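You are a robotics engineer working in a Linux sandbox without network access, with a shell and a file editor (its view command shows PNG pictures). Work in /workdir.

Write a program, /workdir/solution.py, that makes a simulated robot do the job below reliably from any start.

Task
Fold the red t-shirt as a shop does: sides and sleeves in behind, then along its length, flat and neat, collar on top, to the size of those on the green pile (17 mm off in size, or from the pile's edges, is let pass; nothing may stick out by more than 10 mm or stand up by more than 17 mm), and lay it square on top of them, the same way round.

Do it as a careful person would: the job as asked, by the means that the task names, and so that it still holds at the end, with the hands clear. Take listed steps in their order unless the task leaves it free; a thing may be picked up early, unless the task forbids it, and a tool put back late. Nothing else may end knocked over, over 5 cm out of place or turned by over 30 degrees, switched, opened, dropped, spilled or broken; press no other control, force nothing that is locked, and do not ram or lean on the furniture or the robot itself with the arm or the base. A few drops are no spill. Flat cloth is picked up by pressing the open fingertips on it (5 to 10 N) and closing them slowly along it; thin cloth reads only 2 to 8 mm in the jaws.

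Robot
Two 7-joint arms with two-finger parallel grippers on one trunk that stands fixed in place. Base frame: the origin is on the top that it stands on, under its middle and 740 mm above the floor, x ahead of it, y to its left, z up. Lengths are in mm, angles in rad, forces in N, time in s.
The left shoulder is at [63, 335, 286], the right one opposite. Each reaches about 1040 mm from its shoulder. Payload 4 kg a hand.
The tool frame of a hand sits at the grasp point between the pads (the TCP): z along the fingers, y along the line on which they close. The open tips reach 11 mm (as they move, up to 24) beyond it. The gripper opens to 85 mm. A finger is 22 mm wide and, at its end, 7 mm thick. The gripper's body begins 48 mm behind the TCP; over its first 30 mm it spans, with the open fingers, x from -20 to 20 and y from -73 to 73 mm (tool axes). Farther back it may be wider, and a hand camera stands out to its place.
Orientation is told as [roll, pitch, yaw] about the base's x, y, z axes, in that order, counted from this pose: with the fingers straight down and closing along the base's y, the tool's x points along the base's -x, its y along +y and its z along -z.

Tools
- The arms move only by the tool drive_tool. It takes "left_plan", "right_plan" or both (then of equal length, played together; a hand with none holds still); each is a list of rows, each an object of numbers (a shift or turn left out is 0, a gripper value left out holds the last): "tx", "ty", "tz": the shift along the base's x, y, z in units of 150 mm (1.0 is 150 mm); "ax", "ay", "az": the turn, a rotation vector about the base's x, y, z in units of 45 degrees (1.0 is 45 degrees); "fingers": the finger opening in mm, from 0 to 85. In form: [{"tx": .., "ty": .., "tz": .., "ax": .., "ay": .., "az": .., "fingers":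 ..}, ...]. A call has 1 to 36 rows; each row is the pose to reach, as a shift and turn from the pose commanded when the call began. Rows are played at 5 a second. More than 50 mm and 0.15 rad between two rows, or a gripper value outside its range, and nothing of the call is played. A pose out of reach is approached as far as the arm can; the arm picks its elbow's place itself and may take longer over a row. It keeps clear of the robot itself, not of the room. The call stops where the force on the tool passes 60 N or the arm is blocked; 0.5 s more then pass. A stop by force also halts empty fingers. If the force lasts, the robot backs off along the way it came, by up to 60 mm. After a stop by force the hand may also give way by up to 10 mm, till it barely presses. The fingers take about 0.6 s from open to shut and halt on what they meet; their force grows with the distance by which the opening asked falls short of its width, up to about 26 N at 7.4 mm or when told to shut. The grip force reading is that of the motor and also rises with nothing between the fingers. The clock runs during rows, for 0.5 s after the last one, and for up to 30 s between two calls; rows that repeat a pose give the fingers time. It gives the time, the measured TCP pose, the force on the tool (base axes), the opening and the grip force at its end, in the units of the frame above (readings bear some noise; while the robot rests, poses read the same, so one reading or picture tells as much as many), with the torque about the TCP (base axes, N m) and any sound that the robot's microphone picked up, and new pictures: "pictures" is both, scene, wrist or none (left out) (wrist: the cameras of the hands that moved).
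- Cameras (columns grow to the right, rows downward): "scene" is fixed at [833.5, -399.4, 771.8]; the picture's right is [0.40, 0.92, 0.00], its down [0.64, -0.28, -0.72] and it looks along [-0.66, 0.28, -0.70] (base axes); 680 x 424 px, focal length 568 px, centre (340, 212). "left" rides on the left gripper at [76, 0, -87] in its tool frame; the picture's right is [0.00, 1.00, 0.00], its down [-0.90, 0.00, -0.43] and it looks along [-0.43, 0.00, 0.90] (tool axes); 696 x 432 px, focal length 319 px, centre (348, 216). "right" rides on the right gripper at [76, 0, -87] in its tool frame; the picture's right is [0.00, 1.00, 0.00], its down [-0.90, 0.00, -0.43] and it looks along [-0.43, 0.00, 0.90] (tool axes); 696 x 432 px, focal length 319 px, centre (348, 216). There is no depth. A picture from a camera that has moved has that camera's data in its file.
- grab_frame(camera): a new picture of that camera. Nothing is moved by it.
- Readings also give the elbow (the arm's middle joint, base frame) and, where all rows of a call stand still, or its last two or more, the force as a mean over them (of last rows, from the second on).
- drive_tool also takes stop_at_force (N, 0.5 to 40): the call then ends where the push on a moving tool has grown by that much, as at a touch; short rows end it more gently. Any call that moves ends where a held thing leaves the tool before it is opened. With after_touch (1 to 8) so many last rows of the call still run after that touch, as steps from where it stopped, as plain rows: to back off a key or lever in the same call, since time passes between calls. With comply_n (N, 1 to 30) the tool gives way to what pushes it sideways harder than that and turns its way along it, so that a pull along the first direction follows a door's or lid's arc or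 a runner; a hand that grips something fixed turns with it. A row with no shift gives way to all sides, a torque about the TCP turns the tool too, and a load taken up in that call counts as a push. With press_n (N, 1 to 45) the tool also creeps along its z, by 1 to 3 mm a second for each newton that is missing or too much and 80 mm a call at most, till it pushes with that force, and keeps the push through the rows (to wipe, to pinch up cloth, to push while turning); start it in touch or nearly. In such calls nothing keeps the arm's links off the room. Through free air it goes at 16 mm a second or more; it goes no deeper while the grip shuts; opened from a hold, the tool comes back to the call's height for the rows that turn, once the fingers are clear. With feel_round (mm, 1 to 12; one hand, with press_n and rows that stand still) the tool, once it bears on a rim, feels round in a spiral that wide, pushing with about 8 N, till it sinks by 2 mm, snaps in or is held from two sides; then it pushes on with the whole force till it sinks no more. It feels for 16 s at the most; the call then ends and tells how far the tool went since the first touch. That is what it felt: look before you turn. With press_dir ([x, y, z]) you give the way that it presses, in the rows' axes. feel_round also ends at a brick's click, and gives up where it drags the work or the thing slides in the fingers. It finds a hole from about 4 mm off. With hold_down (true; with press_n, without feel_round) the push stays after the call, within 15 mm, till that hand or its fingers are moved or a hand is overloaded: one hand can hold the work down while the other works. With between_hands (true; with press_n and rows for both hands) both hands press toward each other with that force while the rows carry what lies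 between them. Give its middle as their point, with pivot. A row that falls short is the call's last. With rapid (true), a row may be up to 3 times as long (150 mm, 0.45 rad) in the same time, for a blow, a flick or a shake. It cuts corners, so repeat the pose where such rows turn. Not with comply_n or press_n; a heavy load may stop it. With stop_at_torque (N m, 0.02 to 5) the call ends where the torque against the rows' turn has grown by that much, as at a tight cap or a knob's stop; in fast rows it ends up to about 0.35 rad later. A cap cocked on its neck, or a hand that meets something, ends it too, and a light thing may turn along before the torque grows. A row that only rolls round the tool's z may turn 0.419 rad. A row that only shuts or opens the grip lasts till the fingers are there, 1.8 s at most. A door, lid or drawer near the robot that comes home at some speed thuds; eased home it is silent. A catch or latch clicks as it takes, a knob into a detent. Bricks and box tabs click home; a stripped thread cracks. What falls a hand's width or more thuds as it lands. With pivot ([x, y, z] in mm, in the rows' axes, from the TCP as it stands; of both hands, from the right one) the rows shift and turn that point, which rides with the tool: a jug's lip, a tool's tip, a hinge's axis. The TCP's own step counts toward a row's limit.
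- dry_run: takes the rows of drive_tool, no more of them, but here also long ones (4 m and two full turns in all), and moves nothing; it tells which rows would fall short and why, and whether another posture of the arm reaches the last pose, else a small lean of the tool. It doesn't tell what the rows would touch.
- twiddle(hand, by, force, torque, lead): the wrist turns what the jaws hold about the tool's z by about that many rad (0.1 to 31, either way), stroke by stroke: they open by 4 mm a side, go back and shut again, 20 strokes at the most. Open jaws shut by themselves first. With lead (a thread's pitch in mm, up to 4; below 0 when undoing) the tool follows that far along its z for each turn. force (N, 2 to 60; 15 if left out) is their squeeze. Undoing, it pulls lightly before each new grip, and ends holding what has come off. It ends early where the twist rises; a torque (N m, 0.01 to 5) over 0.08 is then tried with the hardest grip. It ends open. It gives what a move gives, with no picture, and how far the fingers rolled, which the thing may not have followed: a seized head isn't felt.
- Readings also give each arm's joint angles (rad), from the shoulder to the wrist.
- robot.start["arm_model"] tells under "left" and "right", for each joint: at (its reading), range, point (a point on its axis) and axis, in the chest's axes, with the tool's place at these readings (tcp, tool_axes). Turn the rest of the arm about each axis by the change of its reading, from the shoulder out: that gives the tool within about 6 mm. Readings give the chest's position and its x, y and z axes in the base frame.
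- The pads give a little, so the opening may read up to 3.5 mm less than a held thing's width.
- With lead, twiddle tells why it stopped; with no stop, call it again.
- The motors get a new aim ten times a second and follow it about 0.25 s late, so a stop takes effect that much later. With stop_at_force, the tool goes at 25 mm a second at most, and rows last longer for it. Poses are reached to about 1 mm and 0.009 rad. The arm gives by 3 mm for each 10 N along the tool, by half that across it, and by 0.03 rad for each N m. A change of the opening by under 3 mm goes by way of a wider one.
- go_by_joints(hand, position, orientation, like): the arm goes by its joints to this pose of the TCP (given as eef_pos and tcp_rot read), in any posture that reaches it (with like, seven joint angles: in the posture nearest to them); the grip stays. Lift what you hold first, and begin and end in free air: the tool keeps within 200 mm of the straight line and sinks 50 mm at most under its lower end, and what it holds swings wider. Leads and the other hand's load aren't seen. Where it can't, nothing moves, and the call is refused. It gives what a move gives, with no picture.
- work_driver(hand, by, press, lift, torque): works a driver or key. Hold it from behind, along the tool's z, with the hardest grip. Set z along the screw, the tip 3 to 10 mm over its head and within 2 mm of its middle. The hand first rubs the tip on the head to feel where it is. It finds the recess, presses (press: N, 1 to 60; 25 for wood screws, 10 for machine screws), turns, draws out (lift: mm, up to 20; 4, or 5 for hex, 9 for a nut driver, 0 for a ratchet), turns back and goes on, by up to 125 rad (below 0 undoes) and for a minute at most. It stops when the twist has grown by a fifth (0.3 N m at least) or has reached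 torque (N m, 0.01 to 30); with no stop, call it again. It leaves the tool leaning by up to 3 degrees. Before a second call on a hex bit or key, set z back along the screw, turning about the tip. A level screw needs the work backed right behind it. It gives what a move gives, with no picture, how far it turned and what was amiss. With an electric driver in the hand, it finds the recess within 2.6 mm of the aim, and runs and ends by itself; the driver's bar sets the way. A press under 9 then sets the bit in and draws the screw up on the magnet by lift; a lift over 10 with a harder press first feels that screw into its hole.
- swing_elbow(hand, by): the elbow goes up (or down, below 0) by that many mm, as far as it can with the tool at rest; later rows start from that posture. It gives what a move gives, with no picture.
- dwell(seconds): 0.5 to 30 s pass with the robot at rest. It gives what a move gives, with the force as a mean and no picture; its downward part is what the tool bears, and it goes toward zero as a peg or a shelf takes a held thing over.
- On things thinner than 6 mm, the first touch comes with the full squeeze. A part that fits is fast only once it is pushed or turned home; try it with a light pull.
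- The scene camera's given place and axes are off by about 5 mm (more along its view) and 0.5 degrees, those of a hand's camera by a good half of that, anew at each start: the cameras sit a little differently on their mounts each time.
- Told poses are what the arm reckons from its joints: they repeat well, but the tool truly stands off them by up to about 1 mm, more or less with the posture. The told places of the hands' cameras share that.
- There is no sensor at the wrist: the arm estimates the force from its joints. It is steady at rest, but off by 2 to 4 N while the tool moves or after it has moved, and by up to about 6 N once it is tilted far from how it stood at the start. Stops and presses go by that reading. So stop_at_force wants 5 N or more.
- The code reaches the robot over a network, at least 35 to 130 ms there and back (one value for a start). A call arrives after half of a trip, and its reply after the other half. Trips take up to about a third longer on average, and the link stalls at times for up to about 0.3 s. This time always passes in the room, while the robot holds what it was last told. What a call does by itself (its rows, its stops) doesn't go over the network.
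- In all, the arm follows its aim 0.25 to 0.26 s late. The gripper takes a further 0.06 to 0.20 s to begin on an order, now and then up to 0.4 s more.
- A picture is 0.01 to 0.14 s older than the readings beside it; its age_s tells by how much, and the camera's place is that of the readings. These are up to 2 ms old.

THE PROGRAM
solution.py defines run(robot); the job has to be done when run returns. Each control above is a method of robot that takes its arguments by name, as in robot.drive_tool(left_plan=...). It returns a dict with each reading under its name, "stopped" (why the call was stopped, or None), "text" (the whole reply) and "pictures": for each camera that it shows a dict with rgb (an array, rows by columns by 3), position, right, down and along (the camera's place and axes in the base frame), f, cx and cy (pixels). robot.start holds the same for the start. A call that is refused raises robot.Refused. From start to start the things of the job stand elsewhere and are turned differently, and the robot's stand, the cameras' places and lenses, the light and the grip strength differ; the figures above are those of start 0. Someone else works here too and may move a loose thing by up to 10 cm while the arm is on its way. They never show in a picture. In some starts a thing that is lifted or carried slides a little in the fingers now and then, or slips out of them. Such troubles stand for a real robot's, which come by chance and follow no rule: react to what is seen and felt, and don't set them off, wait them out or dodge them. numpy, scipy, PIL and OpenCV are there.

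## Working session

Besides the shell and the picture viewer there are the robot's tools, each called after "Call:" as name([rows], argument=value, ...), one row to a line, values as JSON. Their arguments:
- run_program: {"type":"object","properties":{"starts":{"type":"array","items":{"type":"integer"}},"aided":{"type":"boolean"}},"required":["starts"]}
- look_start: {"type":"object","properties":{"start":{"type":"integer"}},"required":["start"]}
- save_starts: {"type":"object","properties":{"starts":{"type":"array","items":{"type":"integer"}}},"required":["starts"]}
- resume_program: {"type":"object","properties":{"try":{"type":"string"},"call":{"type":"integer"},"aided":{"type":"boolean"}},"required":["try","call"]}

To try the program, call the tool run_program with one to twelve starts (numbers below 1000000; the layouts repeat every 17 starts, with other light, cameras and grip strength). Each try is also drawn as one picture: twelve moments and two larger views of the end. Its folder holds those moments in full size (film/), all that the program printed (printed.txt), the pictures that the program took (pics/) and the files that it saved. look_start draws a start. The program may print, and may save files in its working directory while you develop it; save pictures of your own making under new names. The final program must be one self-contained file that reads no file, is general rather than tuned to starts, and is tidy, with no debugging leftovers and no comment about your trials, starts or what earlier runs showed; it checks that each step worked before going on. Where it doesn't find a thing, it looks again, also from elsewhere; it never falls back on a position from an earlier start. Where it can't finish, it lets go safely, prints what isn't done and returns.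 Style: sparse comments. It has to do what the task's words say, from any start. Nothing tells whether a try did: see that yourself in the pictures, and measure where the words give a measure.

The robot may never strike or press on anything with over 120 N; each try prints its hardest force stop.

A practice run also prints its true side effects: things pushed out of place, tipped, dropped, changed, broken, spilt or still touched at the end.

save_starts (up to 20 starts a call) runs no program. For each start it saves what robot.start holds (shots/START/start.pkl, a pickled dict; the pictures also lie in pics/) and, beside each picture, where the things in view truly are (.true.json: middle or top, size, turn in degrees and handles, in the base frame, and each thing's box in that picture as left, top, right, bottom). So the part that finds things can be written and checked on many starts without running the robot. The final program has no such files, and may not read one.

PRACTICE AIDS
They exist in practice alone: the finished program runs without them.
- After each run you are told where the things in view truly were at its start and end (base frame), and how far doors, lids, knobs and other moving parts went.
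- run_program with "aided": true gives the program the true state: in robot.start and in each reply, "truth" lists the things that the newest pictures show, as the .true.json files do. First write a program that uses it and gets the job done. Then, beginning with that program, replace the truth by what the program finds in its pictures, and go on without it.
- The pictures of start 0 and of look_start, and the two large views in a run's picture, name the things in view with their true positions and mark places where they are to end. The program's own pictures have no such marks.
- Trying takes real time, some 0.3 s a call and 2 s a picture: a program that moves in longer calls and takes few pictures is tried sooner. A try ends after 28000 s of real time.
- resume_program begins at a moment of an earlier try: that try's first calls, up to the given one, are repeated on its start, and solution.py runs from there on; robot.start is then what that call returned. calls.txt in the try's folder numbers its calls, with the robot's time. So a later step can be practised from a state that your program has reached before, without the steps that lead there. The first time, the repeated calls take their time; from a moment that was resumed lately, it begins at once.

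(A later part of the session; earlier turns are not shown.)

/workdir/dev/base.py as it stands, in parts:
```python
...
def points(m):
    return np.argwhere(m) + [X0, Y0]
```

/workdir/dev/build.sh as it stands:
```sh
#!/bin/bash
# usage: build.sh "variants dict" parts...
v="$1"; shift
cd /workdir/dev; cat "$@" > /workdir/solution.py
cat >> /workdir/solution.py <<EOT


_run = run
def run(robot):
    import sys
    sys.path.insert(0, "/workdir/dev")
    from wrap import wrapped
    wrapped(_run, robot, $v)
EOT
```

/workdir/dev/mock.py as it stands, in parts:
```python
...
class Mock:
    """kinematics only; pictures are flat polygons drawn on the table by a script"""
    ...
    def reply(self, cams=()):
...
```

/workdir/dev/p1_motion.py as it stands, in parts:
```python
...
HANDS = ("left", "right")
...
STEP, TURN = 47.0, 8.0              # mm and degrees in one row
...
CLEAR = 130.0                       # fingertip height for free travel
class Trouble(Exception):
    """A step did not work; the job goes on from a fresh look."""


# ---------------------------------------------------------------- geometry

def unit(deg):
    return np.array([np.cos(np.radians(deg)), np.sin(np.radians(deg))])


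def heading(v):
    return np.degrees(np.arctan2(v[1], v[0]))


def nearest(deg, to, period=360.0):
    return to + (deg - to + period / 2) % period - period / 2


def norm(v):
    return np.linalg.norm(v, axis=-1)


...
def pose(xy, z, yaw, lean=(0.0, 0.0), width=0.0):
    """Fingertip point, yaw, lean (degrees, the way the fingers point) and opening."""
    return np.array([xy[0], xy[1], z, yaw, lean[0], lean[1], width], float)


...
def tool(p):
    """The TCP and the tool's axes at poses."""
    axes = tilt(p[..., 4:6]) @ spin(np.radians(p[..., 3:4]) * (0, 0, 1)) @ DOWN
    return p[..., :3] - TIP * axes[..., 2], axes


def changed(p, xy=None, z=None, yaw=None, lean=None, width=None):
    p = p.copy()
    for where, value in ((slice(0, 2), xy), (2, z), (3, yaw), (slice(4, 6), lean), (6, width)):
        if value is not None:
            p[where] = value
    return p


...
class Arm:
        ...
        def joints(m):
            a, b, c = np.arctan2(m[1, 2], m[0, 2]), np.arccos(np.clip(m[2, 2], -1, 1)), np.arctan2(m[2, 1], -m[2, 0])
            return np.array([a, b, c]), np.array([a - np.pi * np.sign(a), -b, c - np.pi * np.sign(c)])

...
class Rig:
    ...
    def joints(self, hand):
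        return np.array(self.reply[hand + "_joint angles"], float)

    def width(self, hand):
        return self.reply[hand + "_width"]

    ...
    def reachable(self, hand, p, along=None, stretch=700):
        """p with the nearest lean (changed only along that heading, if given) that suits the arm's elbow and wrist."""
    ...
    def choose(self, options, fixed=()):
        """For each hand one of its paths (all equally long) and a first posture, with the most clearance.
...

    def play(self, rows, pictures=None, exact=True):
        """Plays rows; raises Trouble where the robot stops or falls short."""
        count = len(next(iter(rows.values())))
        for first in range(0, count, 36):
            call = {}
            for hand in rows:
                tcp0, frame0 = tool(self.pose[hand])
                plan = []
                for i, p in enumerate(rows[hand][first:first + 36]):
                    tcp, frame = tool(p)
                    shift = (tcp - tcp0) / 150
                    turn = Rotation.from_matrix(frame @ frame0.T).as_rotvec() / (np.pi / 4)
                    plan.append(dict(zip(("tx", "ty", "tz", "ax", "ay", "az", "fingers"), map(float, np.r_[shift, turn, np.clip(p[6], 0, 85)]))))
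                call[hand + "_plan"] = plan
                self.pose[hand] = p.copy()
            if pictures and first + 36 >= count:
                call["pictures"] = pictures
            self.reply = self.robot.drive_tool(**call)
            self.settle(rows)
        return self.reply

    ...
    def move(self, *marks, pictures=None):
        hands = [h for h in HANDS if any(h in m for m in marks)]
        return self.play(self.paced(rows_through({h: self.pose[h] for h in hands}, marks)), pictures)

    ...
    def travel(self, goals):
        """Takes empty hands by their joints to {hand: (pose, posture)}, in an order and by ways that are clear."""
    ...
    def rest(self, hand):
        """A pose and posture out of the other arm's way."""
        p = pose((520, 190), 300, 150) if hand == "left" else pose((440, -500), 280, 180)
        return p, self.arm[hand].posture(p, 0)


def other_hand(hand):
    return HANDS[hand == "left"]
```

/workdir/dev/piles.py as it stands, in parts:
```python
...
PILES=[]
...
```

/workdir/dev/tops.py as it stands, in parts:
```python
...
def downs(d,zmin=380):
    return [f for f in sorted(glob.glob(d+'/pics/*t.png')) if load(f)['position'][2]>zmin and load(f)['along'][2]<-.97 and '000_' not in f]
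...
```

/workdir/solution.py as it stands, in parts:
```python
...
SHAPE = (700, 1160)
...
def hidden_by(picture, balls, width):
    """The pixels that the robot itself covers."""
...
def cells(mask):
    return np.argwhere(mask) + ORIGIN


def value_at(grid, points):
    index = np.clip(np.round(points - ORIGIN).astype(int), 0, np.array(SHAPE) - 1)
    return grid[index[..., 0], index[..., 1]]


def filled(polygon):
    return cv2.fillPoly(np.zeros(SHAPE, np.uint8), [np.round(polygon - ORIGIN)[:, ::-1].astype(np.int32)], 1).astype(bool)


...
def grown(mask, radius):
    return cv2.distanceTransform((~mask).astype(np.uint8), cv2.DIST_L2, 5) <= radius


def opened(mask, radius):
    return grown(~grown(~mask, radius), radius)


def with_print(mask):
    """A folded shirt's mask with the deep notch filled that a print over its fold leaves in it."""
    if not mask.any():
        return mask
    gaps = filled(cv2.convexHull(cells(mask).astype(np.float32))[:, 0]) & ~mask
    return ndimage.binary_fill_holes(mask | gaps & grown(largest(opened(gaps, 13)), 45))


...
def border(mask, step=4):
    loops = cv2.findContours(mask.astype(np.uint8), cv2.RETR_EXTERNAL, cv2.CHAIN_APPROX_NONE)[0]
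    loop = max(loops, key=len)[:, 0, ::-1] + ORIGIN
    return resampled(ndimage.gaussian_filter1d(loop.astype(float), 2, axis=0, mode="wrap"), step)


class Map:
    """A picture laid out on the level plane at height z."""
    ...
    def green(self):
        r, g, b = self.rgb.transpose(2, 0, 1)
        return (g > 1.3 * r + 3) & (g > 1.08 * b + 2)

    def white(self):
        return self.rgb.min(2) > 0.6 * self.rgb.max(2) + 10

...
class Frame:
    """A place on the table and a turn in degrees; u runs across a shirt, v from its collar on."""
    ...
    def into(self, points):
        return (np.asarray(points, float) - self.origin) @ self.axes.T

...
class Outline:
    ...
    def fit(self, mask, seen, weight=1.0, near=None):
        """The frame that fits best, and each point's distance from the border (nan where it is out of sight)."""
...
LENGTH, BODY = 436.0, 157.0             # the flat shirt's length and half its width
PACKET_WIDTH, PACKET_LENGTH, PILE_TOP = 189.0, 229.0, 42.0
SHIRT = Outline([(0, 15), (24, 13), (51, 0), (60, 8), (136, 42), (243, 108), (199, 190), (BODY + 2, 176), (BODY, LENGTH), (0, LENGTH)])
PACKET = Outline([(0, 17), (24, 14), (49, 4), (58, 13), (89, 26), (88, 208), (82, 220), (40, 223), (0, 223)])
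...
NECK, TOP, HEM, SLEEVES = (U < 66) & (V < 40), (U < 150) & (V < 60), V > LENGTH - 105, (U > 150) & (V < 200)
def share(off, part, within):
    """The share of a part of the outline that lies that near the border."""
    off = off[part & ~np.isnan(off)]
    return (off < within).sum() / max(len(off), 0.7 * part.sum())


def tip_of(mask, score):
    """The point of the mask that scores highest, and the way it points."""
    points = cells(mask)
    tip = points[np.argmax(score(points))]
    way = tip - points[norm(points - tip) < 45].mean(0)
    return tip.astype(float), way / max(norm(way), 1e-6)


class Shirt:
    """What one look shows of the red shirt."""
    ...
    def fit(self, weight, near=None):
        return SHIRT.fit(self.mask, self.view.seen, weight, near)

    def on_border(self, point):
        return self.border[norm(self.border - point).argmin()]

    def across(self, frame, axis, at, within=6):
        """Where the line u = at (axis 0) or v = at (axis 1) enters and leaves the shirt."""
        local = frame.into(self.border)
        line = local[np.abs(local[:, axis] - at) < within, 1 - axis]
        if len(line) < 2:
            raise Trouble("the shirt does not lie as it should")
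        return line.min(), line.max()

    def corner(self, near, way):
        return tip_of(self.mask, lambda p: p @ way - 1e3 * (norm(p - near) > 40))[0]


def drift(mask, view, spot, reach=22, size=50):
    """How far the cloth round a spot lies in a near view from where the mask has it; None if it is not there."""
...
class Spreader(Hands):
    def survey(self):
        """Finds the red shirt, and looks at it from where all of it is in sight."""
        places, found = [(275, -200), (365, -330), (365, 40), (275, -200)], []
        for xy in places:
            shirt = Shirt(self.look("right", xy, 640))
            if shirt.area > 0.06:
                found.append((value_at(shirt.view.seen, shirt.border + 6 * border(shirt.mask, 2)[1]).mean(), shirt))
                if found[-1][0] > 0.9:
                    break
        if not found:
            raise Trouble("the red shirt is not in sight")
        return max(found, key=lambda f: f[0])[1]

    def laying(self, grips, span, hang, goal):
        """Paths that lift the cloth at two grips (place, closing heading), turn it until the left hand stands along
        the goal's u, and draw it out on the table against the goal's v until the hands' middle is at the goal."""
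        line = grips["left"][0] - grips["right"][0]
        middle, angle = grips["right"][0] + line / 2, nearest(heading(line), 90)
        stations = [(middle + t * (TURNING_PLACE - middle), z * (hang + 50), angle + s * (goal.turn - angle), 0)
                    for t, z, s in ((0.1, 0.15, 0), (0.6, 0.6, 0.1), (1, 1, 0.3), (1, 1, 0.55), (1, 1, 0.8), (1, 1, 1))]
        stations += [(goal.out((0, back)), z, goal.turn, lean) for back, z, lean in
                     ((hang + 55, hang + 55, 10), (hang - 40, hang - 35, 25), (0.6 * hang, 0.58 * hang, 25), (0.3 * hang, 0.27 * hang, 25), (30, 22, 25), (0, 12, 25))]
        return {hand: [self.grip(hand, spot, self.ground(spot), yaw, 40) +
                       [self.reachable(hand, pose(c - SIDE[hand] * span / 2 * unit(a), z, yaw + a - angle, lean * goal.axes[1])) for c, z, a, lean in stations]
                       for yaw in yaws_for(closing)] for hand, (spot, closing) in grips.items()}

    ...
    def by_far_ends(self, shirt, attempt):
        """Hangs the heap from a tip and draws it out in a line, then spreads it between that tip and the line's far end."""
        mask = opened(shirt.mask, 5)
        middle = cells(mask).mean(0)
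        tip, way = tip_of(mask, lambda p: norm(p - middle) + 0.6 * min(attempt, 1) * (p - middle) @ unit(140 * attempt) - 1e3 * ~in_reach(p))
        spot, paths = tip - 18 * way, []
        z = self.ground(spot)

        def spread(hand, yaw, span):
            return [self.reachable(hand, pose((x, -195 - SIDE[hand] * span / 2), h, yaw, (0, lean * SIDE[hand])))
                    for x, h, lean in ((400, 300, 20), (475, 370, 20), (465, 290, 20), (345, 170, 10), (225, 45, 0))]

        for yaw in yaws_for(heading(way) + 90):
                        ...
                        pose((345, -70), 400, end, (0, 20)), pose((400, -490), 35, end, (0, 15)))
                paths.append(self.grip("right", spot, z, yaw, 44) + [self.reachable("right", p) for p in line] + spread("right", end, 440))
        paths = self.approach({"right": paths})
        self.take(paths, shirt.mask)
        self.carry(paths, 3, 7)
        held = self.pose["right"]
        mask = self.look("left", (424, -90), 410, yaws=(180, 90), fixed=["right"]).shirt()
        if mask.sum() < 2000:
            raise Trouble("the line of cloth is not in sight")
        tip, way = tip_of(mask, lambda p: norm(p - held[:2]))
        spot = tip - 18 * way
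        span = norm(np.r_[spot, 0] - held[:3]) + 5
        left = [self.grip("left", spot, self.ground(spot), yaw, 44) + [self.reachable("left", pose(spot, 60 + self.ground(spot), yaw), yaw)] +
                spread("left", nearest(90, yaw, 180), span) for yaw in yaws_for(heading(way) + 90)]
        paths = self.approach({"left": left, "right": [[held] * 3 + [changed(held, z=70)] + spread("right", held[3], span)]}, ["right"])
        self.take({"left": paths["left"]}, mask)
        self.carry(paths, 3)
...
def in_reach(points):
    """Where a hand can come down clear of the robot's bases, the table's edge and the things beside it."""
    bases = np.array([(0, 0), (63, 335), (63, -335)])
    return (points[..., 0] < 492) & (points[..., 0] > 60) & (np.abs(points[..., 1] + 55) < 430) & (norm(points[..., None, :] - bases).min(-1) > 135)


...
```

```bash
cd /workdir/dev; cat mock.py; cat diag.py; cat t14.py; cat piles.py | head -20
```

```text
import pickle, json, numpy as np, sys, cv2
sys.path.insert(0, "/workdir")
from kin import *
class Refused(Exception): pass
class Mock:
    """kinematics only; pictures are flat polygons drawn on the table by a script"""
    Refused = Refused
    def __init__(self, s, scene=None):
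        self.s = s; self.scene = scene; self.npic = 0
        self.start = pickle.load(open(f"/workdir/shots/{s}/start.pkl", "rb"))
        self.truth = self.start["truth"] = json.load(open(f"/workdir/shots/{s}/pics/000_scene.true.json"))["things"]
        self.arm = {h: Arm(self.start, h) for h in ("left", "right")}
        self.q = {h: np.array(self.start[h + "_joint angles"]) for h in self.arm}
        self.cmd = {h: self.arm[h].fk(self.q[h])[:2] for h in self.arm}
        self.t = 0; self.w = {h: 85 for h in self.arm}; self.opens = 0
    def cam(self, h):
        x, R, _, _ = self.arm[h].fk(self.q[h])
        return dict(position=x + R @ [76, 0, -87], right=R @ [0, 1, 0], down=R @ [-.9024, 0, -.4308], along=R @ [-.4308, 0, .9024], f=318.8, cx=348., cy=216.)
    def reply(self, cams=()):
        r = dict(self.start); r["time"] = self.t; r["text"] = ""
        for h in self.arm:
            x, R, P, A = self.arm[h].fk(self.q[h])
            r[h + "_eef_pos"] = x; r[h + "_tcp_rot"] = Rot.from_matrix(R @ R0).as_euler("xyz"); r[h + "_joint angles"] = self.q[h].tolist(); r[h+"_width"]=max(3.5,self.w[h])
            if P[3, 1] > 372 or P[5, 1] > 385: print("   !! WALL", h, P[3], P[5])
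        r["pictures"] = {}
        for c in cams:
            p = self.cam(c); p["rgb"] = self.scene(self, p); r["pictures"][c] = p
        r["truth"] = self.truth
        return r
    def drive_tool(self, left_plan=None, right_plan=None, rapid=False, pictures=None, **kw):
        for h, plan in (("left", left_plan), ("right", right_plan)):
            if not plan: continue
            assert len(plan) <= 36
            p0, Ra = self.cmd[h]; pl, Rl = p0, Ra
            for i, row in enumerate(plan):
                p = p0 + 150 * np.array([row.get(k, 0) for k in ("tx", "ty", "tz")])
                R = Rot.from_rotvec(np.pi / 4 * np.array([row.get(k, 0) for k in ("ax", "ay", "az")])).as_matrix() @ Ra
                k = 3 if rapid else 1
                assert np.linalg.norm(p - pl) <= 50 * k and np.linalg.norm(Rot.from_matrix(R @ Rl.T).as_rotvec()) <= .15 * k, (h, i, p - pl)
                pl, Rl = p, R
                self.q[h], e, f = self.arm[h].ik(p, R, self.q[h])
                w = row.get("fingers", self.w[h])
                if self.w[h] == 0 and w > 0: self.opens += 1
                self.w[h] = w
                if e > 2 or f > .02: print("   !! short", h, i, p, round(e), round(f, 2), np.round(self.q[h], 2).tolist())
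                P = self.arm[h].fk(self.q[h])[2]
                if P[3, 1] > 372 or P[5, 1] > 385: print("   !! WALL", h, P[3], P[5])
            self.cmd[h] = p, R
        self.t += .6 + .2 * len(left_plan or right_plan)
        return self.reply([h for h, p in (("left", left_plan), ("right", right_plan)) if p] if pictures else ())
    def go_by_joints(self, hand, position, orientation, like):
        R = Rot.from_euler("xyz", orientation).as_matrix() @ R0
        q, e, f = self.arm[hand].ik(np.array(position), R, like)
        self.t += 1.2 + 1.5 * np.abs(q - self.q[hand]).max(); self.q[hand] = q; self.cmd[hand] = np.array(position), R
        return self.reply()
    def grab_frame(self, camera): self.t += .1; return self.reply([camera])
    def dwell(self, seconds): self.t += seconds; return self.reply()
def draw(p, polys):
    im = np.full((432, 696, 3), 150, np.uint8)
    for poly, z, col in polys:
        v = np.c_[poly, np.full(len(poly), z)] - p["position"]; d = np.maximum(v @ p["along"], 1)
        uv = np.c_[p["cx"] + p["f"] * (v @ p["right"]) / d, p["cy"] + p["f"] * (v @ p["down"]) / d]
        cv2.fillPoly(im, [np.clip(uv, -1e4, 1e4).round().astype(np.int32)], col)
    return im
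import numpy as np
def why(g, options, S):
    for hand, paths in options.items():
        arm=g.arm[hand]
        for i, path in enumerate(paths):
            out=[]
            for sw in (0,-10,10,-20,20,-36,36):
                q=arm.posture(path[0], sw)
                if q is None: out.append('noIK'); continue
                qs,good=arm.follow(q[None],np.array([path]),3)
                if not good[0]: out.append('short'); continue
                worst=(1e9,'')
                for k,q in enumerate(qs[0]):
                    b=arm.balls(q); sl=np.minimum(q-arm.limit[:,0],arm.limit[:,1]-q)
                    for v,n in ((arm.slack(q)+10,'j%d'%(sl.argmin()+1)),(S.gap(b[2:],g.trunk),'trunk'),((S.ROOM_LEFT-b[1:,1]-b[1:,3]).min(),'wall'),((b[:,0]-b[:,3]-S.ROOM_BACK).min(),'back')):
                        if v<worst[0]: worst=(v,'%s@%.1f'%(n,k/3))
                out.append('%.0f %s'%worst)
            print('   ',hand,i,'yaw %.0f>%.0f'%(path[0][3],path[-1][3]),out)
from mock import *
import solution as S, diag
from solution import *
from piles import PILES
np.set_printoptions(precision=0,suppress=True,linewidth=200)
g=S.Job(Mock(9))
import sys
for u,ap in eval(sys.argv[1]):
    g.var=dict(u=u,apart=ap); out=[]
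    for s,c,yaw,_ in PILES:
        g.pile=Frame(c,yaw+180).at(0,-114.5); best=(-1e9,)
        for side in (8,16,0,24,32):
            for ahead in (28,20):
                o=g.hanging(STRIP.at(0,FOLD), side, ahead); cl,p,_=g.plan(o)
                if cl>best[0]: best=(cl,side,ahead)
                if cl>8: break
            if best[0]>8: break
        out.append('%s%d:%.0f/%d/%d'%(c,yaw,*best))
    print(u,ap,' '.join(out))
import json,glob
PILES=[]
for s in range(17):
    t=[x for f in glob.glob(f"/workdir/shots/{s}/pics/*.true.json") for x in json.load(open(f))["things"] if x['name'].startswith('folded')]
    if t:
        p=max(t,key=lambda x:x['centre'][2]); PILES.append((s,p['centre'][:2],p['yaw'],p['centre'][2]))
if __name__=='__main__':
    for p in PILES: print(p)
```

```bash
cd /workdir/dev; mkdir -p v5; cp p[1-6]_*.py p9_scan.py v5/
python3 - <<'EOF'
import re
s=open('p1_motion.py').read()
s=s.replace('''    """A step did not work; the job goes on from a fresh look."""
''','''    """A step did not work; the job goes on from a fresh look."""


class OutOfReach(Trouble):
    """The arms cannot do a step where the cloth lies."""


class Spoilt(Trouble):
    """A fold is not good enough; the shirt has to be spread again."""
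''')
s=s.replace("def play(self, rows, pictures=None, exact=True):","def play(self, rows, pictures=None):")
open('p1_motion.py','w').write(s)
EOF
cat > p3_hands.py <<'EOF'


# ---------------------------------------------------------------- handling cloth

SIDE = {"left": -1, "right": 1}


class Hands(Rig):
    """Looks, pinches, carries and lets go."""

    pile = None
    lifted = False

    def ground(self, spot):
        """The height of what lies under a spot."""
        on_pile = self.pile and (np.abs(self.pile.into(spot) - (0, PACKET_LENGTH / 2)) < (PACKET_WIDTH / 2 + 25, PACKET_LENGTH / 2 + 25)).all()
        return PILE_TOP + 4 if on_pile else 0.0

    def best_of(self, choices, enough=3):
        """The first of the choices that leaves the arms enough room, else the one that leaves the most."""
        tried = []
        for options in choices:
            tried.append((self.plan(options)[0], options))
            if tried[-1][0] >= enough:
                break
        print("choices", np.array([t[0] for t in tried]))
        return max(tried, key=lambda t: t[0])[1]

    def approach(self, options, fixed=(), view_of=None):
        """Chooses among the paths and takes the free hands to their beginning; an idle hand stays or gets out of the way."""
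        clear, paths, goals = self.plan(options, fixed, view_of)
        print("approach clear %.0f" % clear)
        if clear < -12:
            raise OutOfReach("the arms have no room there")
        self.travel(goals)
        return paths

    def plan(self, options, fixed=(), view_of=None):
        n = len(next(iter(options.values()))[0])
        idle = [h for h in HANDS if h not in options]
        trial = dict(options, **{h: [[self.pose[h]] * n] for h in idle})
        clear, chosen = self.choose(trial, list(fixed) + idle)
        if idle and idle[0] not in fixed:
            balls = self.arm[idle[0]].balls(self.joints(idle[0]))
            if clear < 25 or view_of is not None and (norm(balls[:, :2] - view_of) - balls[:, 3] < 330 - 0.3 * balls[:, 2]).any():
                trial[idle.pop()] = [[self.rest(other_hand(*options))[0]] * n]
                clear, chosen = self.choose(trial, fixed)
        if chosen is None:
            return -1e9, None, {}
        paths = {h: trial[h][chosen[h][0]] for h in trial}
        return clear, {h: paths[h] for h in options}, {h: (paths[h][0], chosen[h][1]) for h in paths if h not in fixed and h not in idle}

    def seen_by(self, hand, z):
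        picture = self.reply["pictures"][hand]
        balls = [self.arm[h].balls(self.joints(h))[:4 if h == hand else None] for h in HANDS]
        return Map(picture, z, hidden_by(picture, np.vstack(balls + [self.trunk]), self.pose[hand][6]))

    def look(self, hand, xy, z, yaws=(180,), plane=4.0, fixed=()):
        """A view straight down from the hand's camera at this place and height."""
        paths = [[self.reachable(hand, pose(xy + 34 * unit(yaw), z - 130, yaw, -20 * unit(yaw), 85))] for yaw in yaws]
        self.approach({hand: paths}, fixed, np.add(xy, (35, 0)))
        self.move({hand: changed(self.pose[hand], width=85), "rows": 1 if self.width(hand) > 80 else 5}, pictures="wrist")
        return self.seen_by(hand, plane)

    def grip(self, hand, spot, z, yaw, width, lean=(0, 0), shift=(0, 0)):
        """The poses over a spot, open on it and shut; the hand goes by `shift` as it closes."""
        down = self.reachable(hand, pose(spot, z, yaw, lean, width), yaw, 720)
        return [self.reachable(hand, changed(down, z=CLEAR), yaw, 720), down, changed(down, xy=spot + shift, z=z + 2, width=0)]

    def aim(self, paths, mask, upto=3, together=False, rough=False):
        """Comes down over the pinches and shifts the paths, up to that pose, to where the cloth lies seen from near."""
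        over = {h: changed(p[1], z=p[1][2] + 55) for h, p in paths.items()}
        self.move(over, over, pictures="wrist")
        offs = {h: drift(mask, self.seen_by(h, p[1][2] + 4), p[1][:2]) for h, p in paths.items()}
        print("drift", offs)
        if any(off is None for off in offs.values()):
            if rough:
                return
            raise Trouble("the shirt is no longer where it was seen")
        for hand, path in paths.items():
            off = np.mean(list(offs.values()), 0) if together else offs[hand]
            path[1:upto] = [changed(p, xy=p[:2] + off) for p in path[1:upto]]

    def pinch(self, paths, least=0.8):
        """Presses the open fingertips on the cloth and closes them slowly along it."""
        def closing(part, lift=0):
            poses = {h: p[1] + part * (p[2] - p[1]) for h, p in paths.items()}
            return {h: changed(p, z=p[2] - 1 + lift) for h, p in poses.items()}

        self.move(closing(0, 11), closing(0), closing(0), *(closing(part) for part in (0.18, 0.36, 0.54, 0.72, 1)), closing(1, 1))
        self.check_hold(paths, least)

    def check_hold(self, hands, least=0.8):
        for hand in hands:
            if self.width(hand) < least:
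                raise Trouble("too little cloth in the %s hand" % hand)

    def carry(self, paths, first, last=None, step=STEP, rest=0):
        self.lifted = True
        marks = [{h: changed(p, width=0) for h, p in zip(paths, poses)} for poses in list(zip(*paths.values()))[first:last]]
        self.move(*({**mark, "step": step} for mark in marks), *marks[-1:] * rest)
        self.check_hold(paths)

    def release(self, hands, width=36):
        at = {h: self.pose[h] for h in hands}
        back = {h: changed(p, xy=p[:2] - 40 * tool(p)[1][:2, 2], z=p[2] + 45, width=width) for h, p in at.items()}
        self.move({**{h: changed(p, z=p[2] + 1, width=width) for h, p in at.items()}, "rows": 2},
                  {**{h: changed(p, z=p[2] + 2, width=width) for h, p in at.items()}, "rows": 2}, back,
                  {h: self.reachable(h, changed(p, z=max(CLEAR, p[2]), width=85)) for h, p in back.items()})

    def pat(self, hand, spots, low, closing):
        """Presses the fingertips down to this height at each spot in turn."""
        stations = [(spots[0], CLEAR)] + [(spot, low) for spot in spots]
        over, *downs = self.approach({hand: [[self.reachable(hand, pose(xy, z, yaw, width=24)) for xy, z in stations] for yaw in yaws_for(closing)]})[hand]
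        poses = [over] + [changed(p, z=low + lift) for p in downs for lift in (44, 44, 9, 0, 0, 44)] + [changed(downs[-1], z=CLEAR + low)]
        self.move(*({hand: p} for p in poses))

    def put_down(self):
        """Lowers cloth that is held high, well inside the table's edge."""
        hands = [h for h in HANDS if self.pose[h][6] < 20 and self.width(h) > 0.8 and self.pose[h][2] > 100]
        if hands:
            shift = (min(0, 350 - np.mean([self.pose[h][0] for h in hands])), 0)
            paths = {h: [[self.pose[h], self.reachable(h, changed(self.pose[h], xy=self.pose[h][:2] + shift, z=95))]] for h in hands}
            self.carry(self.approach(paths, hands), 1)

    def open_hands(self, empty_only=False):
        busy = [h for h in HANDS if self.pose[h][6] < 20 or self.pose[h][2] < CLEAR - 15]
        hands = [h for h in busy if not empty_only or self.width(h) <= 0.8]
        if hands:
            self.release(hands)

    def let_go(self):
        for step in (lambda: self.open_hands(True), self.put_down, self.open_hands):
            try:
                step()
            except Trouble as trouble:
                print("Letting go:", trouble)


def yaws_for(closing):
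    """The hand's yaws at which the fingers close along this heading."""
    first = nearest(closing + 90, 180, 180)
    return first, first - 180, first + 180
EOF
cat > p4_spread.py <<'EOF'


# ---------------------------------------------------------------- spreading

FLAT = Frame((362, -458), 12)           # where the shirt is spread face up, to be folded
TURNED = Frame((250, -22), 195)         # where it is spread the other way round, on the way there
TURNING_PLACE = np.array([345.0, -170.0])


def in_reach(points, front=492):
    """Where a hand can come down clear of the robot's bases, the table's edge and the things beside it."""
    bases = np.array([(0, 0), (63, 335), (63, -335)])
    return (points[..., 0] < front) & (points[..., 0] > 60) & (np.abs(points[..., 1] + 55) < 430) & (norm(points[..., None, :] - bases).min(-1) > 135)


class Spreader(Hands):
    def survey(self):
        """Finds the red shirt, and looks at it from where all of it is in sight."""
        found = []
        for xy in ((275, -200), (365, -330), (365, 40), (275, -200)):
            view = self.look("right", xy, 640)
            shirt = Shirt(view)
            if shirt.area > 0.06:
                if self.ground(cells(shirt.mask).mean(0)):
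                    shirt = Shirt(Map(view.picture, PILE_TOP + 18, view.hidden))
                found.append((value_at(shirt.view.seen, shirt.border + 6 * border(shirt.mask, 2)[1]).mean(), shirt))
                if found[-1][0] > 0.9:
                    break
        if not found:
            raise Trouble("the red shirt is not in sight")
        return max(found, key=lambda f: f[0])[1]

    def laying(self, grips, span, hang, goal):
        """Paths that lift the cloth at two grips (place, closing heading), turn it until the left hand stands along
        the goal's u, and draw it out on the table against the goal's v until the hands' middle is at the goal."""
        line = grips["left"][0] - grips["right"][0]
        middle, angle = grips["right"][0] + line / 2, nearest(heading(line), 90)
        stations = [(middle + t * (TURNING_PLACE - middle), z * (hang + 50), angle + s * (goal.turn - angle), 0)
                    for t, z, s in ((0.1, 0.15, 0), (0.6, 0.6, 0.1), (1, 1, 0.3), (1, 1, 0.55), (1, 1, 0.8), (1, 1, 1))]
        stations += [(goal.out((0, back)), z, goal.turn, lean) for back, z, lean in
                     ((hang + 55, hang + 55, 10), (hang - 40, hang - 35, 25), (0.6 * hang, 0.58 * hang, 25), (0.3 * hang, 0.27 * hang, 25), (30, 22, 25), (0, 12, 25))]
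        return {hand: [self.grip(hand, spot, self.ground(spot), yaw, 40) +
                       [self.reachable(hand, pose(c - SIDE[hand] * span / 2 * unit(a), z, yaw + a - angle, lean * goal.axes[1])) for c, z, a, lean in stations]
                       for yaw in yaws_for(closing)] for hand, (spot, closing) in grips.items()}

    def lay(self, shirt, spots, closing, span, hang, goal):
        """Lifts the shirt at the spots on its two sides and lays it out, face up if the arms can."""
        if not in_reach(np.array(list(spots.values())), 503).all():
            raise OutOfReach("the cloth lies too near an edge")
        flips = (1, -1) if shirt.face_up else (-1, 1)
        paths = self.approach(self.best_of(self.laying({h: (spots[-f * SIDE[h]], closing) for h in HANDS}, span, hang, goal) for f in flips))
        self.aim(paths, shirt.mask)
        self.pinch(paths)
        self.carry(paths, 3, 10, rest=5)
        self.carry(paths, 10)
        self.release(HANDS)

    def by_shoulders(self, shirt, frame):
        spots = {s: shirt.on_border(frame.out((s * 125, 37))) + 8 * frame.axes[1] for s in (-1, 1)}
        self.lay(shirt, spots, frame.turn + 90, np.clip(norm(spots[1] - spots[-1]), 238, 256), LENGTH - 58, FLAT.at(0, 52))

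    def by_hem(self, shirt, frame):
        spots = {s: shirt.corner(frame.out((s * BODY, LENGTH)), (s, 1) @ frame.axes) - (14 * s, 16) @ frame.axes for s in (-1, 1)}
        self.lay(shirt, spots, frame.turn, norm(spots[1] - spots[-1]) - 2, LENGTH - 32, TURNED.at(0, LENGTH - 21, -180))

    def spreading(self, hand, yaw, span):
        return [self.reachable(hand, pose((x, -195 - SIDE[hand] * span / 2), z, yaw, (0, lean * SIDE[hand])))
                for x, z, lean in ((400, 300, 20), (455, 370, 20), (440, 290, 20), (320, 170, 10), (200, 45, 0))]

    def lining(self, tip, way):
        """Paths for the right hand that hang the shirt from this tip and draw it out in a line."""
        spot, paths = tip - 18 * way, []
        z = self.ground(spot)
        for yaw in yaws_for(heading(way) + 90):
            end = nearest(90, yaw + nearest(-90 - heading(way), 0), 180)
            for end in (end, end - 180, end + 180):
                line = (pose(spot + 0.15 * ((380, -150) - spot), z + 140, yaw), pose((340, -45), 490, end, (0, 20)),
                        pose((345, -70), 400, end, (0, 20)), pose((400, -490), 35, end, (0, 15)))
                paths.append(self.grip("right", spot, z, yaw, 44) + [self.reachable("right", p) for p in line] + self.spreading("right", end, 440))
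        return {"right": paths}

    def by_far_ends(self, shirt, attempt):
        """Hangs the heap from a tip and draws it out in a line, then spreads it between that tip and the line's far end.

        Each further attempt begins at another side of the cloth.
        """
        mask = opened(shirt.mask, 5)
        middle = cells(mask).mean(0)
        ways = [unit((110, 0, 110, -90, 180)[(k - 1) % 5]) if k else None for k in range(attempt, attempt + 6)]
        tips = (tip_of(mask, lambda p: (norm(p - middle) if way is None else (p - middle) @ way) - 1e3 * ~in_reach(p)) for way in ways)
        paths = self.approach(self.best_of((self.lining(*tip) for tip in tips), -3))
        self.aim(paths, shirt.mask, rough=True)
        self.pinch(paths)
        self.carry(paths, 3, 7)
        held = self.pose["right"]
        mask = self.look("left", (424, -90), 410, yaws=(180, 90), fixed=["right"]).shirt()
        if mask.sum() < 2000:
            raise Trouble("the line of cloth is not in sight")
        tip, way = tip_of(mask, lambda p: norm(p - held[:2]) - 1e3 * ~in_reach(p))
        spot = tip - 18 * way
        span, z = norm(np.r_[spot, 0] - held[:3]) + 5, self.ground(spot)
        if span < 260:
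            raise Trouble("the cloth did not draw out")
        left = [self.grip("left", spot, z, yaw, 44) + [self.reachable("left", pose(spot, z + 60, yaw), yaw)] +
                self.spreading("left", nearest(90, yaw, 180), span) for yaw in yaws_for(heading(way) + 90)]
        paths = self.approach({"left": left, "right": [[held] * 3 + [changed(held, z=70)] + self.spreading("right", held[3], span)]}, ["right"])
        self.aim({"left": paths["left"]}, mask, rough=True)
        self.pinch({"left": paths["left"]})
        self.carry(paths, 3)
        self.release(HANDS)
EOF
cat > p5_fold.py <<'EOF'


# ---------------------------------------------------------------- folding

CREASE = 88.0                           # from the shirt's middle line to a side fold
FOLD = 226.0                            # from the collar's tips to the fold across
STRIP = Frame((393, -452), 3)           # where the shirt lies once its sides are in
ALONG = np.arange(50, 411, 45)          # places along the strip


class Folder(Spreader):
    pile_view = None

    def find_pile(self):
        """Finds the top shirt of the green pile, from straight above it."""
        near = self.pile and self.pile.out((0, PACKET_LENGTH / 2))
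        places = [(310, 200), (300, 60), (230, 280), (330, -200)]
        for _ in range(8):
            if near is None and not places:
                break
            spot = places.pop(0) if near is None else near
            view = self.look("left", spot, 385, range(90, 181, 15), PILE_TOP - 12)
            mask, near = view.pile(), None
            if mask.sum() > 0.15 * PACKET.area:
                frame, off = PACKET.fit(mask, view.seen & ~grown(view.shirt(), 4))
                near = frame.out((0, PACKET_LENGTH / 2))
                print("pile", near, frame.turn, (off < 8).mean(), mask.sum() / PACKET.area)
                if norm(near - spot) < 30 and (off < 8).mean() > 0.7:
                    self.pile, self.pile_view = frame, (spot, 385, [self.pose["left"][3]])
                    return
        raise Trouble("the green pile is not in sight")

    def close_look(self):
        return Shirt(self.look("right", (324, -225), 510, plane=7))

    def pins(self, shirt, frame, u, taper=0):
        """Where the right hand takes the shoulder and the left hand the hem on the line u."""
        return {"right": frame.out((u + taper, shirt.across(frame, 0, u + taper)[0] + 16)), "left": frame.out((u, shirt.across(frame, 0, u)[1] - 15))}

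    def fold_far_side(self, shirt, frame):
        """Hangs the shirt from its far fold line and lays it out again, that side and its sleeve underneath."""
        pins = self.pins(shirt, frame, CREASE)
        middle, span = (pins["left"] + pins["right"]) / 2, norm(pins["left"] - pins["right"]) + self.var.get("taut", 10)
        turn = nearest(frame.turn, STRIP.turn)
        end, out = STRIP.out((CREASE - 16, 31 + span / 2)), STRIP.axes[0]
        stations = [(middle - 10 * out, 60, turn, 0), (middle - 70 * out, 240, turn, 0)]
        stations += [(end - back * out, z, STRIP.turn + more, lean) for back, z, more, lean in
                     ((255, 365, 5, 0), (255, 335, 5, 0), (235, 245, 4, 5), (163, 160, 3, 10), (80, 75, 1, 15), (25, 24, 0, 20), (0, 13, 0, 20))]
        paths = self.approach({h: [self.grip(h, pins[h], 0, yaw, 40) +
                                   [self.reachable(h, pose(c - SIDE[h] * span / 2 * unit(a + 90), z, yaw + a - turn, -lean * out)) for c, z, a, lean in stations]
                                   for yaw in yaws_for(turn)] for h in HANDS})
        self.aim(paths, shirt.mask, None)
        self.pinch(paths)
        self.carry(paths, 3, 6, rest=4)
        self.carry(paths, 6, step=35)
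        self.release(HANDS, 30)

    def along_fold(self, shirt):
        """The frame that has the far fold on u = CREASE and the collar's tips on v = 0, if the shirt lies well along it."""
        frame, vs = STRIP, np.arange(60, LENGTH - 45, 15)
        for _ in range(3):
            frame = frame.at(0, frame.into(shirt.border)[:, 1].min())
            edge = np.array([shirt.across(frame, 1, v)[1] for v in vs])
            slope, u = np.polyfit(vs, edge, 1)
            frame = frame.at(u - CREASE, 0, -np.degrees(np.arctan(slope)))
        neck, off = shirt.fit(NECK + 1e-3, frame)
        bent, aside, length = np.abs(edge - u - slope * vs).max(), frame.into(neck.origin)[0], frame.into(shirt.border)[:, 1].max()
        hem = [shirt.across(frame, 0, u)[1] for u in (-70, -35, 0, 35, 70)]
        print("edge", frame.origin, "%.1f bent %.1f aside %.1f length %.0f neck %.2f" % (frame.turn, bent, aside, length, share(off, NECK, 8)), np.array(hem))
        if not shirt.face_up or bent > 8 or abs(aside) > 18 or abs(length - LENGTH - 2) > 16 or np.ptp(hem) > 24:
            raise Spoilt("the side fold is not straight")
        return frame

    def fold_near_side(self):
        """Raises the near fold line until its side and sleeve hang free, and lays it back over them."""
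        shirt = self.close_look()
        frame = self.along_fold(shirt)
        sides = np.array([shirt.across(frame, 1, v)[0] for v in range(220, 410, 30)])
        print("sides", sides)
        if np.abs(sides + BODY).max() > 28:
            raise Spoilt("the near side does not lie flat")
        pins, out = self.pins(shirt, frame, -CREASE, self.var.get("taper", 0)), -frame.axes[0]
        stations = ((35, 55, 0), (80, 125, 0), (160, 172, 0), (155, 150, 0), (100, 108, 8), (55, 55, 16), (28, 22, 22), (17, 14, 22))
        paths = self.approach({h: [self.grip(h, pins[h], 0, yaw, 40, shift=-19 * out) +
                                   [self.reachable(h, pose(pins[h] - back * out - SIDE[h] * self.var.get("taut", 10) / 2 * frame.axes[1], z, yaw, -lean * out)) for back, z, lean in stations]
                                   for yaw in yaws_for(frame.turn)] for h in HANDS})
        self.aim(paths, shirt.mask, None)
        self.pinch(paths)
        self.carry(paths, 3, 6, step=35, rest=4)
        self.carry(paths, 6, step=25)
        self.release(HANDS, 30)

    def strip(self):
        """The shirt with both sides in, its frame and its two edges, if it is as wide as it should be."""
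        shirt = self.close_look()
        frame = self.along_fold(shirt)
        edges = np.array([shirt.across(frame, 1, v) for v in ALONG])
        widths = edges[:, 1] - edges[:, 0]
        print("widths", np.array([widths]))
        if widths.min() < 152 or widths.max() > 196:
            raise Spoilt("the strip is not as wide as it should be")
        return shirt, frame, edges

    def crease(self):
        """Presses both side folds, so that they stay shut while the strip hangs."""
        _, frame, edges = self.strip()
        near, far = (frame.out(np.c_[edges[:, k] + inset, ALONG]) for k, inset in enumerate((10, -10)))
        if self.var.get("creasing", 1):
            self.pat("right", np.vstack([far[::-1], near]), 1, frame.turn + 90)

    def hanging(self, fold, side, ahead):
        """Paths that hang the strip from its fold line and lay it on the pile, collar first.

        The hands pinch near the middle, where the folded-in sides hang in balance, and so they lean apart;
        over the pile both also lean by `side` away from the wall and by `ahead` toward the collar.
        """
        half, apart = self.var.get("u", 33), self.var.get("apart", 23.5)
        goal = Frame(self.pile.out((0, PACKET_LENGTH - 23)), nearest(self.pile.turn, fold.turn))
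        over, way, high = goal.out((0, -213)), goal.axes[1], PILE_TOP + 255
        stations = [(fold.origin, z, fold.turn, 0, 0) for z in (60, 170, high)]
        stations += [(fold.origin + (t ** 2, t) * (over - fold.origin), high, fold.turn + t * (goal.turn - fold.turn), t * ahead, t)
                     for t in (0.2, 0.4, 0.6, 0.8, 1)]
        stations += [(goal.out((0, -back)), PILE_TOP + z, goal.turn, lean, 1) for back, z, lean in
                     ((213, 220, ahead), (175, 183, ahead), (115, 118, ahead), (50, 50, 20), (15, 26, 20), (0, 20, 20))]
        return {h: [self.grip(h, fold.out((s * half, 0)), 3, yaw, 44, -s * apart * fold.axes[0]) +
                    [self.reachable(h, pose(c + s * half * unit(a), z, yaw + a - fold.turn, -lean * way - (s * apart + k * side) * unit(a)))
                     for c, z, a, lean, k in stations] for yaw in yaws_for(fold.turn + 90)] for h, s in SIDE.items()}

    def fold_and_stack(self):
        self.find_pile()
        shirt, frame, edges = self.strip()
        fold = frame.at(edges[ALONG < 300].mean(), FOLD)
        paths = self.approach(self.best_of((self.hanging(fold, side, ahead) for side in (8, 16, 0, 24, 32) for ahead in (28, 20)), 5))
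        self.aim(paths, shirt.mask & ~shirt.view.white(), together=True)
        self.pinch(paths, 4.5)
        self.carry(paths, 3, 9, step=40)
        self.carry(paths, 9, 11, step=30, rest=6)
        self.carry(paths, 11, step=25)
        self.release(HANDS, 34)

    def packet(self):
        """How far the folded shirt is off the pile under it, as a share of what is let pass."""
        view = self.look("left", *self.pile_view, PILE_TOP + 15)
        mask = with_print(view.shirt())
        if mask.sum() < 0.5 * PACKET.area:
            raise Spoilt("the shirt does not lie on the pile")
        frame, off = PACKET.fit(mask, view.seen, near=self.pile)
        local = self.pile.into(border(mask, 2)[0])
        edges = np.r_[local.min(0), local.max(0)] - (-PACKET_WIDTH / 2, 0, PACKET_WIDTH / 2, PACKET_LENGTH)
        own = frame.into(border(mask, 2)[0])
        size = np.ptp(own, axis=0)
        print("packet edges", edges, "size", size, "turn %.1f" % (frame.turn - self.pile.turn), "worst %.1f" % np.nanmax(off), "green", view.green().sum())
        return local

    def smooth(self):
        """Pats the packet flat along its sides and its fold."""
        local = self.packet()
        vs = np.arange(45, 200, 38)
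        edges = np.array([np.sort(local[np.abs(local[:, 1] - v) < 6, 0])[[0, -1]] for v in vs])
        near, far = (np.c_[edges[:, k] + inset, vs] for k, inset in enumerate((16, -16)))
        self.pat("left", self.pile.out(np.vstack([far, [(30, 205), (-30, 205)], near[::-1]])), PILE_TOP + 6, self.pile.turn + 90)
EOF
cat > p6_job.py <<'EOF'


# ---------------------------------------------------------------- the job

class Job(Folder):
    STAGES = ("spread", "fold_near_side", "crease", "fold_and_stack", "smooth", "check")

    def __init__(self, robot):
        super().__init__(robot)
        self.stage, self.lays, self.misses = 0, [], 0

    def ways(self, shirt):
        """The steps that suit the shirt as it lies, the best first."""
        since_heap = len(list(itertools.takewhile(lambda way: way != self.by_far_ends, self.lays[::-1])))
        if shirt.area > 0.32 and self.misses < 2:
            whole, off = shirt.fit(1.0)
            top, top_off = shirt.fit(0.1 + TOP + NECK)
            hem, hem_off = shirt.fit(0.1 + HEM)
            body, shoulders, bottom = share(off, ~SLEEVES, 10), share(top_off, TOP, 12), share(hem_off, HEM, 12)
            shoulders *= abs(nearest(top.turn - whole.turn, 0)) < 20
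            bottom *= abs(nearest(hem.turn - whole.turn, 0)) < 10
            print("area %.2f body %.2f neck %.2f top %.2f hem %.2f up %d" % (shirt.area, body, share(top_off, NECK, 7), shoulders, bottom, shirt.face_up), whole.origin, round(whole.turn % 360))
            in_place = shirt.face_up and abs(nearest(whole.turn - FLAT.turn, 0)) < 35
            if in_place and body > 0.88 and shoulders > 0.93 and bottom > 0.87 and share(top_off, NECK, 7) > 0.8:
                yield self.fold_far_side, shirt.fit(~SLEEVES + 0.01, whole)[0]
            if since_heap < 8:
                last = self.lays[-1:]
                if bottom > 0.89 and (last == [self.by_shoulders] or shoulders < 0.93 and last != [self.by_hem]):
                    yield self.by_hem, hem
                if self.lays[-2:] != [self.by_shoulders] * 2 and (shoulders > 0.92 or shoulders > 0.7 and body > 0.55):
                    yield self.by_shoulders, top
                if bottom > 0.89:
                    yield self.by_hem, hem
        yield self.by_far_ends, self.lays.count(self.by_far_ends) + self.misses

    def spread(self):
        """Lays the shirt out once more; True when it lay flat and its first side is folded in."""
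        if self.pile is None:
            self.find_pile()
        shirt = self.survey()
        for way, how in self.ways(shirt):
            print("== do", way.__name__)
            try:
                way(shirt, how)
            except OutOfReach as trouble:
                print("== skip", trouble)
                if self.lifted:
                    raise
            else:
                self.lays = [] if way == self.fold_far_side else self.lays + [way]
                return way == self.fold_far_side
        raise Trouble("no part of the shirt is in reach")

    def check(self):
        self.packet()

    def work(self):
        """Goes through the stages; returns the one that could not be done, or None."""
        for _ in range(self.var.get("n", 30)):
            self.lifted = False
            try:
                if self.stage:
                    print("== do", self.STAGES[self.stage])
                self.stage += getattr(self, self.STAGES[self.stage])() is not False
                self.misses = 0
            except Trouble as trouble:
                print("== trouble", trouble)
                self.misses += 1
                if self.stage and (self.lifted or isinstance(trouble, Spoilt) or self.misses > 3):
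                    self.stage, self.misses = 0, 0
                self.let_go()
            if self.stage == len(self.STAGES):
                return None
        return self.STAGES[self.stage]


def run(robot):
    job = Job(robot)
    job.var = robot.var
    job.stage = job.var.get("stage", 0)
    print("== end", job.work())
EOF
cat > p9_scan.py <<'EOF'


def scan(job, centre, z=300, hand="left", tag="scan"):
    job.look(hand, centre, z + 60, (90, 105, 120, 135, 150, 165, 180))
    base = job.pose[hand].copy()
    print("==", tag)
    for d in ((55, 0), (0, -60), (-40, -20), (20, 40)):
        p = job.reachable(hand, changed(base, xy=base[:2] + d, z=base[2] - 60))
        job.move({hand: p}, {hand: p}, pictures="wrist")
    job.move({hand: base})


def run(robot):
    job = Job(robot)
    job.var = robot.var
    job.stage = job.var.get("stage", 0)
    if job.stage > 3:
        job.pile = Frame(*job.var["pile"]).at(0, -114.5)
    left = job.work()
    print("== end", left)
    if left is None and job.var.get("scan", 1):
        scan(job, job.pile.out((0, 114)))
EOF
cat > t7.py <<'EOF'
from mock import *
import solution as S, diag, time
from solution import *
from piles import PILES
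np.set_printoptions(precision=0,suppress=True,linewidth=200)
class Stop(Exception): pass
class G(S.Job):
    var={}
    def approach(self,o,*a):
        t=time.time(); c=self.plan(o)[0]; print('  clear %.0f  %.1fs'%(c,time.time()-t))
        if c<5: diag.why(self,{h:v[:3] for h,v in o.items()},S)
        raise Stop
    def close_look(self): return self.sh
g=G(Mock(9))
class Sh(Shirt):
    def __init__(s,poly,up=True):
        s.mask=filled(poly); s.border=border(s.mask,2)[0]; s.face_up=up
        s.view=type('V',(),dict(seen=np.ones(SHAPE,bool)))
def T(f,*a):
    print(f.__name__)
    try: f(*a)
    except Stop: pass
for up in (0,1):
    T(g.by_shoulders,Sh(TURNED.out(SHIRT.points),up),TURNED); T(g.by_hem,Sh(FLAT.out(SHIRT.points),up),FLAT)
T(g.fold_far_side,Sh(FLAT.out(SHIRT.points)),FLAT)
o=SHIRT.points.copy(); o[:,0]=np.minimum(o[:,0],88); g.sh=Sh(STRIP.out(o)); T(g.fold_near_side)
o[:,0]=np.maximum(o[:,0],-88); g.sh=Sh(STRIP.out(o)); T(g.crease)
for span in (260,320,400,480,560):
    print('span',span,end=' ')
    for yl,yr in ((90,90),(90,270),(270,90),(270,270)):
        print('%.0f'%g.plan({'left':[g.spreading('left',yl,span)],'right':[g.spreading('right',yr,span)]})[0],end=' ')
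    print()
for s,c,yaw,_ in PILES:
    g.pile=Frame(c,yaw+180).at(0,-114.5); print(s,c,yaw,end=' ')
    g.packet=lambda: PACKET.points
    T(g.smooth)
    g.best_of((g.hanging(STRIP.at(0,FOLD), side, ahead) for side in (8, 16, 0, 24, 32) for ahead in (28, 20)), 5)
EOF
./build.sh "{}" $(cat parts) p9_scan.py; time python3 t7.py 2>&1 | cut -c1-220
```

```text
by_shoulders
choices [13.]
  clear 13  0.3s
by_hem
choices [-2.  8.]
  clear 8  0.3s
by_shoulders
choices [14.]
  clear 14  0.3s
by_hem
choices [8.]
  clear 8  0.3s
fold_far_side
  clear 63  0.3s
fold_near_side
edge [ 393. -451.] 3.0 bent 0.3 aside -0.3 length 436 neck 1.00 [435. 435. 436. 435. 435.]
sides [-159. -159. -159. -158. -158. -158. -158.]
  clear 31  0.2s
crease
edge [ 393. -451.] 3.0 bent 0.3 aside -0.3 length 435 neck 1.00 [435. 435. 435. 435. 435.]
widths [[176. 177. 176. 176. 177. 176. 176. 176. 176.]]
  clear 32  0.4s
span 260 32 32 32 32 
span 320 32 33 32 33 
span 400 30 32 30 32 
span 480 32 32 32 32 
span 560 35 35 35 35 
0 [302.0, 251.0] 65.0 smooth
  clear -9  0.4s
    left 0 yaw 245>245 ['-26 wall@12.0', '-154 wall@12.0', '-26 wall@12.0', '-168 wall@12.0', '-26 wall@12.0', '-215 wall@12.0', '-26 wall@12.0']
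    left 1 yaw 65>65 ['-26 wall@12.0', '-154 wall@12.0', '-11 j7@12.0', '-168 wall@12.0', '-23 j7@12.0', '-215 wall@12.0', '-60 j7@12.0']
    left 2 yaw 425>425 ['-26 wall@12.0', '-154 wall@12.0', '-11 j7@12.0', '-168 wall@12.0', '-23 j7@12.0', '-215 wall@12.0', '-60 j7@12.0']
choices [10.]
1 [326.0, 261.0] 100.0 smooth
  clear 18  0.3s
choices [-43. -43.   1.   1. -85. -85.  10.]
3 [326.0, 131.0] 91.0 smooth
  clear 32  0.1s
choices [11.]
4 [328.0, 141.0] 73.0 smooth
  clear 27  0.1s
choices [11.]
6 [375.0, 181.0] 66.0 smooth
  clear 51  0.1s
choices [10.]
7 [268.0, 183.0] 74.0 smooth
  clear 27  0.2s
choices [11.]
8 [303.0, 195.0] 104.0 smooth
  clear 28  0.2s
choices [11.]
9 [324.0, 226.0] 85.0 smooth
  clear 27  0.1s
choices [11.]
10 [322.0, 205.0] 110.0 smooth
  clear 27  0.1s
choices [-16. -16.   9.]
11 [301.0, 268.0] 117.0 smooth
  clear -1  0.3s
    left 0 yaw 117>117 ['-6 wall@8.0', '-88 wall@8.0', '-1 wall@8.0', '-134 wall@8.0', '-1 wall@8.0', '-196 wall@8.0', '-1 wall@8.0']
    left 1 yaw -63>-63 ['-30 wall@8.0', '-88 wall@8.0', '-30 wall@8.0', '-136 j7@8.0', '-30 wall@8.0', '-196 wall@8.0', '-30 wall@8.0']
    left 2 yaw 297>297 ['-30 wall@8.0', '-88 wall@8.0', '-30 wall@8.0', '-136 j7@8.0', '-30 wall@8.0', '-196 wall@8.0', '-30 wall@8.0']
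choices [ -96.  -96.  -57.  -57. -133. -133.  -16.  -16.   -1.    5.]
12 [273.0, 222.0] 90.0 smooth
  clear 27  0.1s
choices [11.]
13 [377.0, 149.0] 85.0 smooth
  clear 40  0.1s
choices [11.]
14 [308.0, 216.0] 121.0 smooth
  clear 23  0.3s
choices [-52. -52. -15. -15. -88. -88.   5.   6.]
15 [329.0, 129.0] 83.0 smooth
  clear 32  0.1s
choices [11.]
16 [345.0, 271.0] 85.0 smooth
  clear -1  0.2s
    left 0 yaw 265>265 ['-28 wall@12.0', '-120 wall@12.0', '-28 wall@12.0', '-156 wall@12.0', '-28 wall@12.0', '-210 wall@12.0', '-28 wall@12.0']
    left 1 yaw 85>85 ['-18 wall@12.0', '-120 wall@12.0', '-1 wall@12.0', '-156 wall@12.0', '-1 wall@12.0', '-210 wall@12.0', '-1 wall@12.0']
    left 2 yaw 445>445 ['-18 wall@12.0', '-120 wall@12.0', '-1 wall@12.0', '-156 wall@12.0', '-1 wall@12.0', '-210 wall@12.0', '-1 wall@12.0']
choices [-15. -20.  11.]
real	0m35.469s
user	0m35.224s
sys	0m0.173s
```

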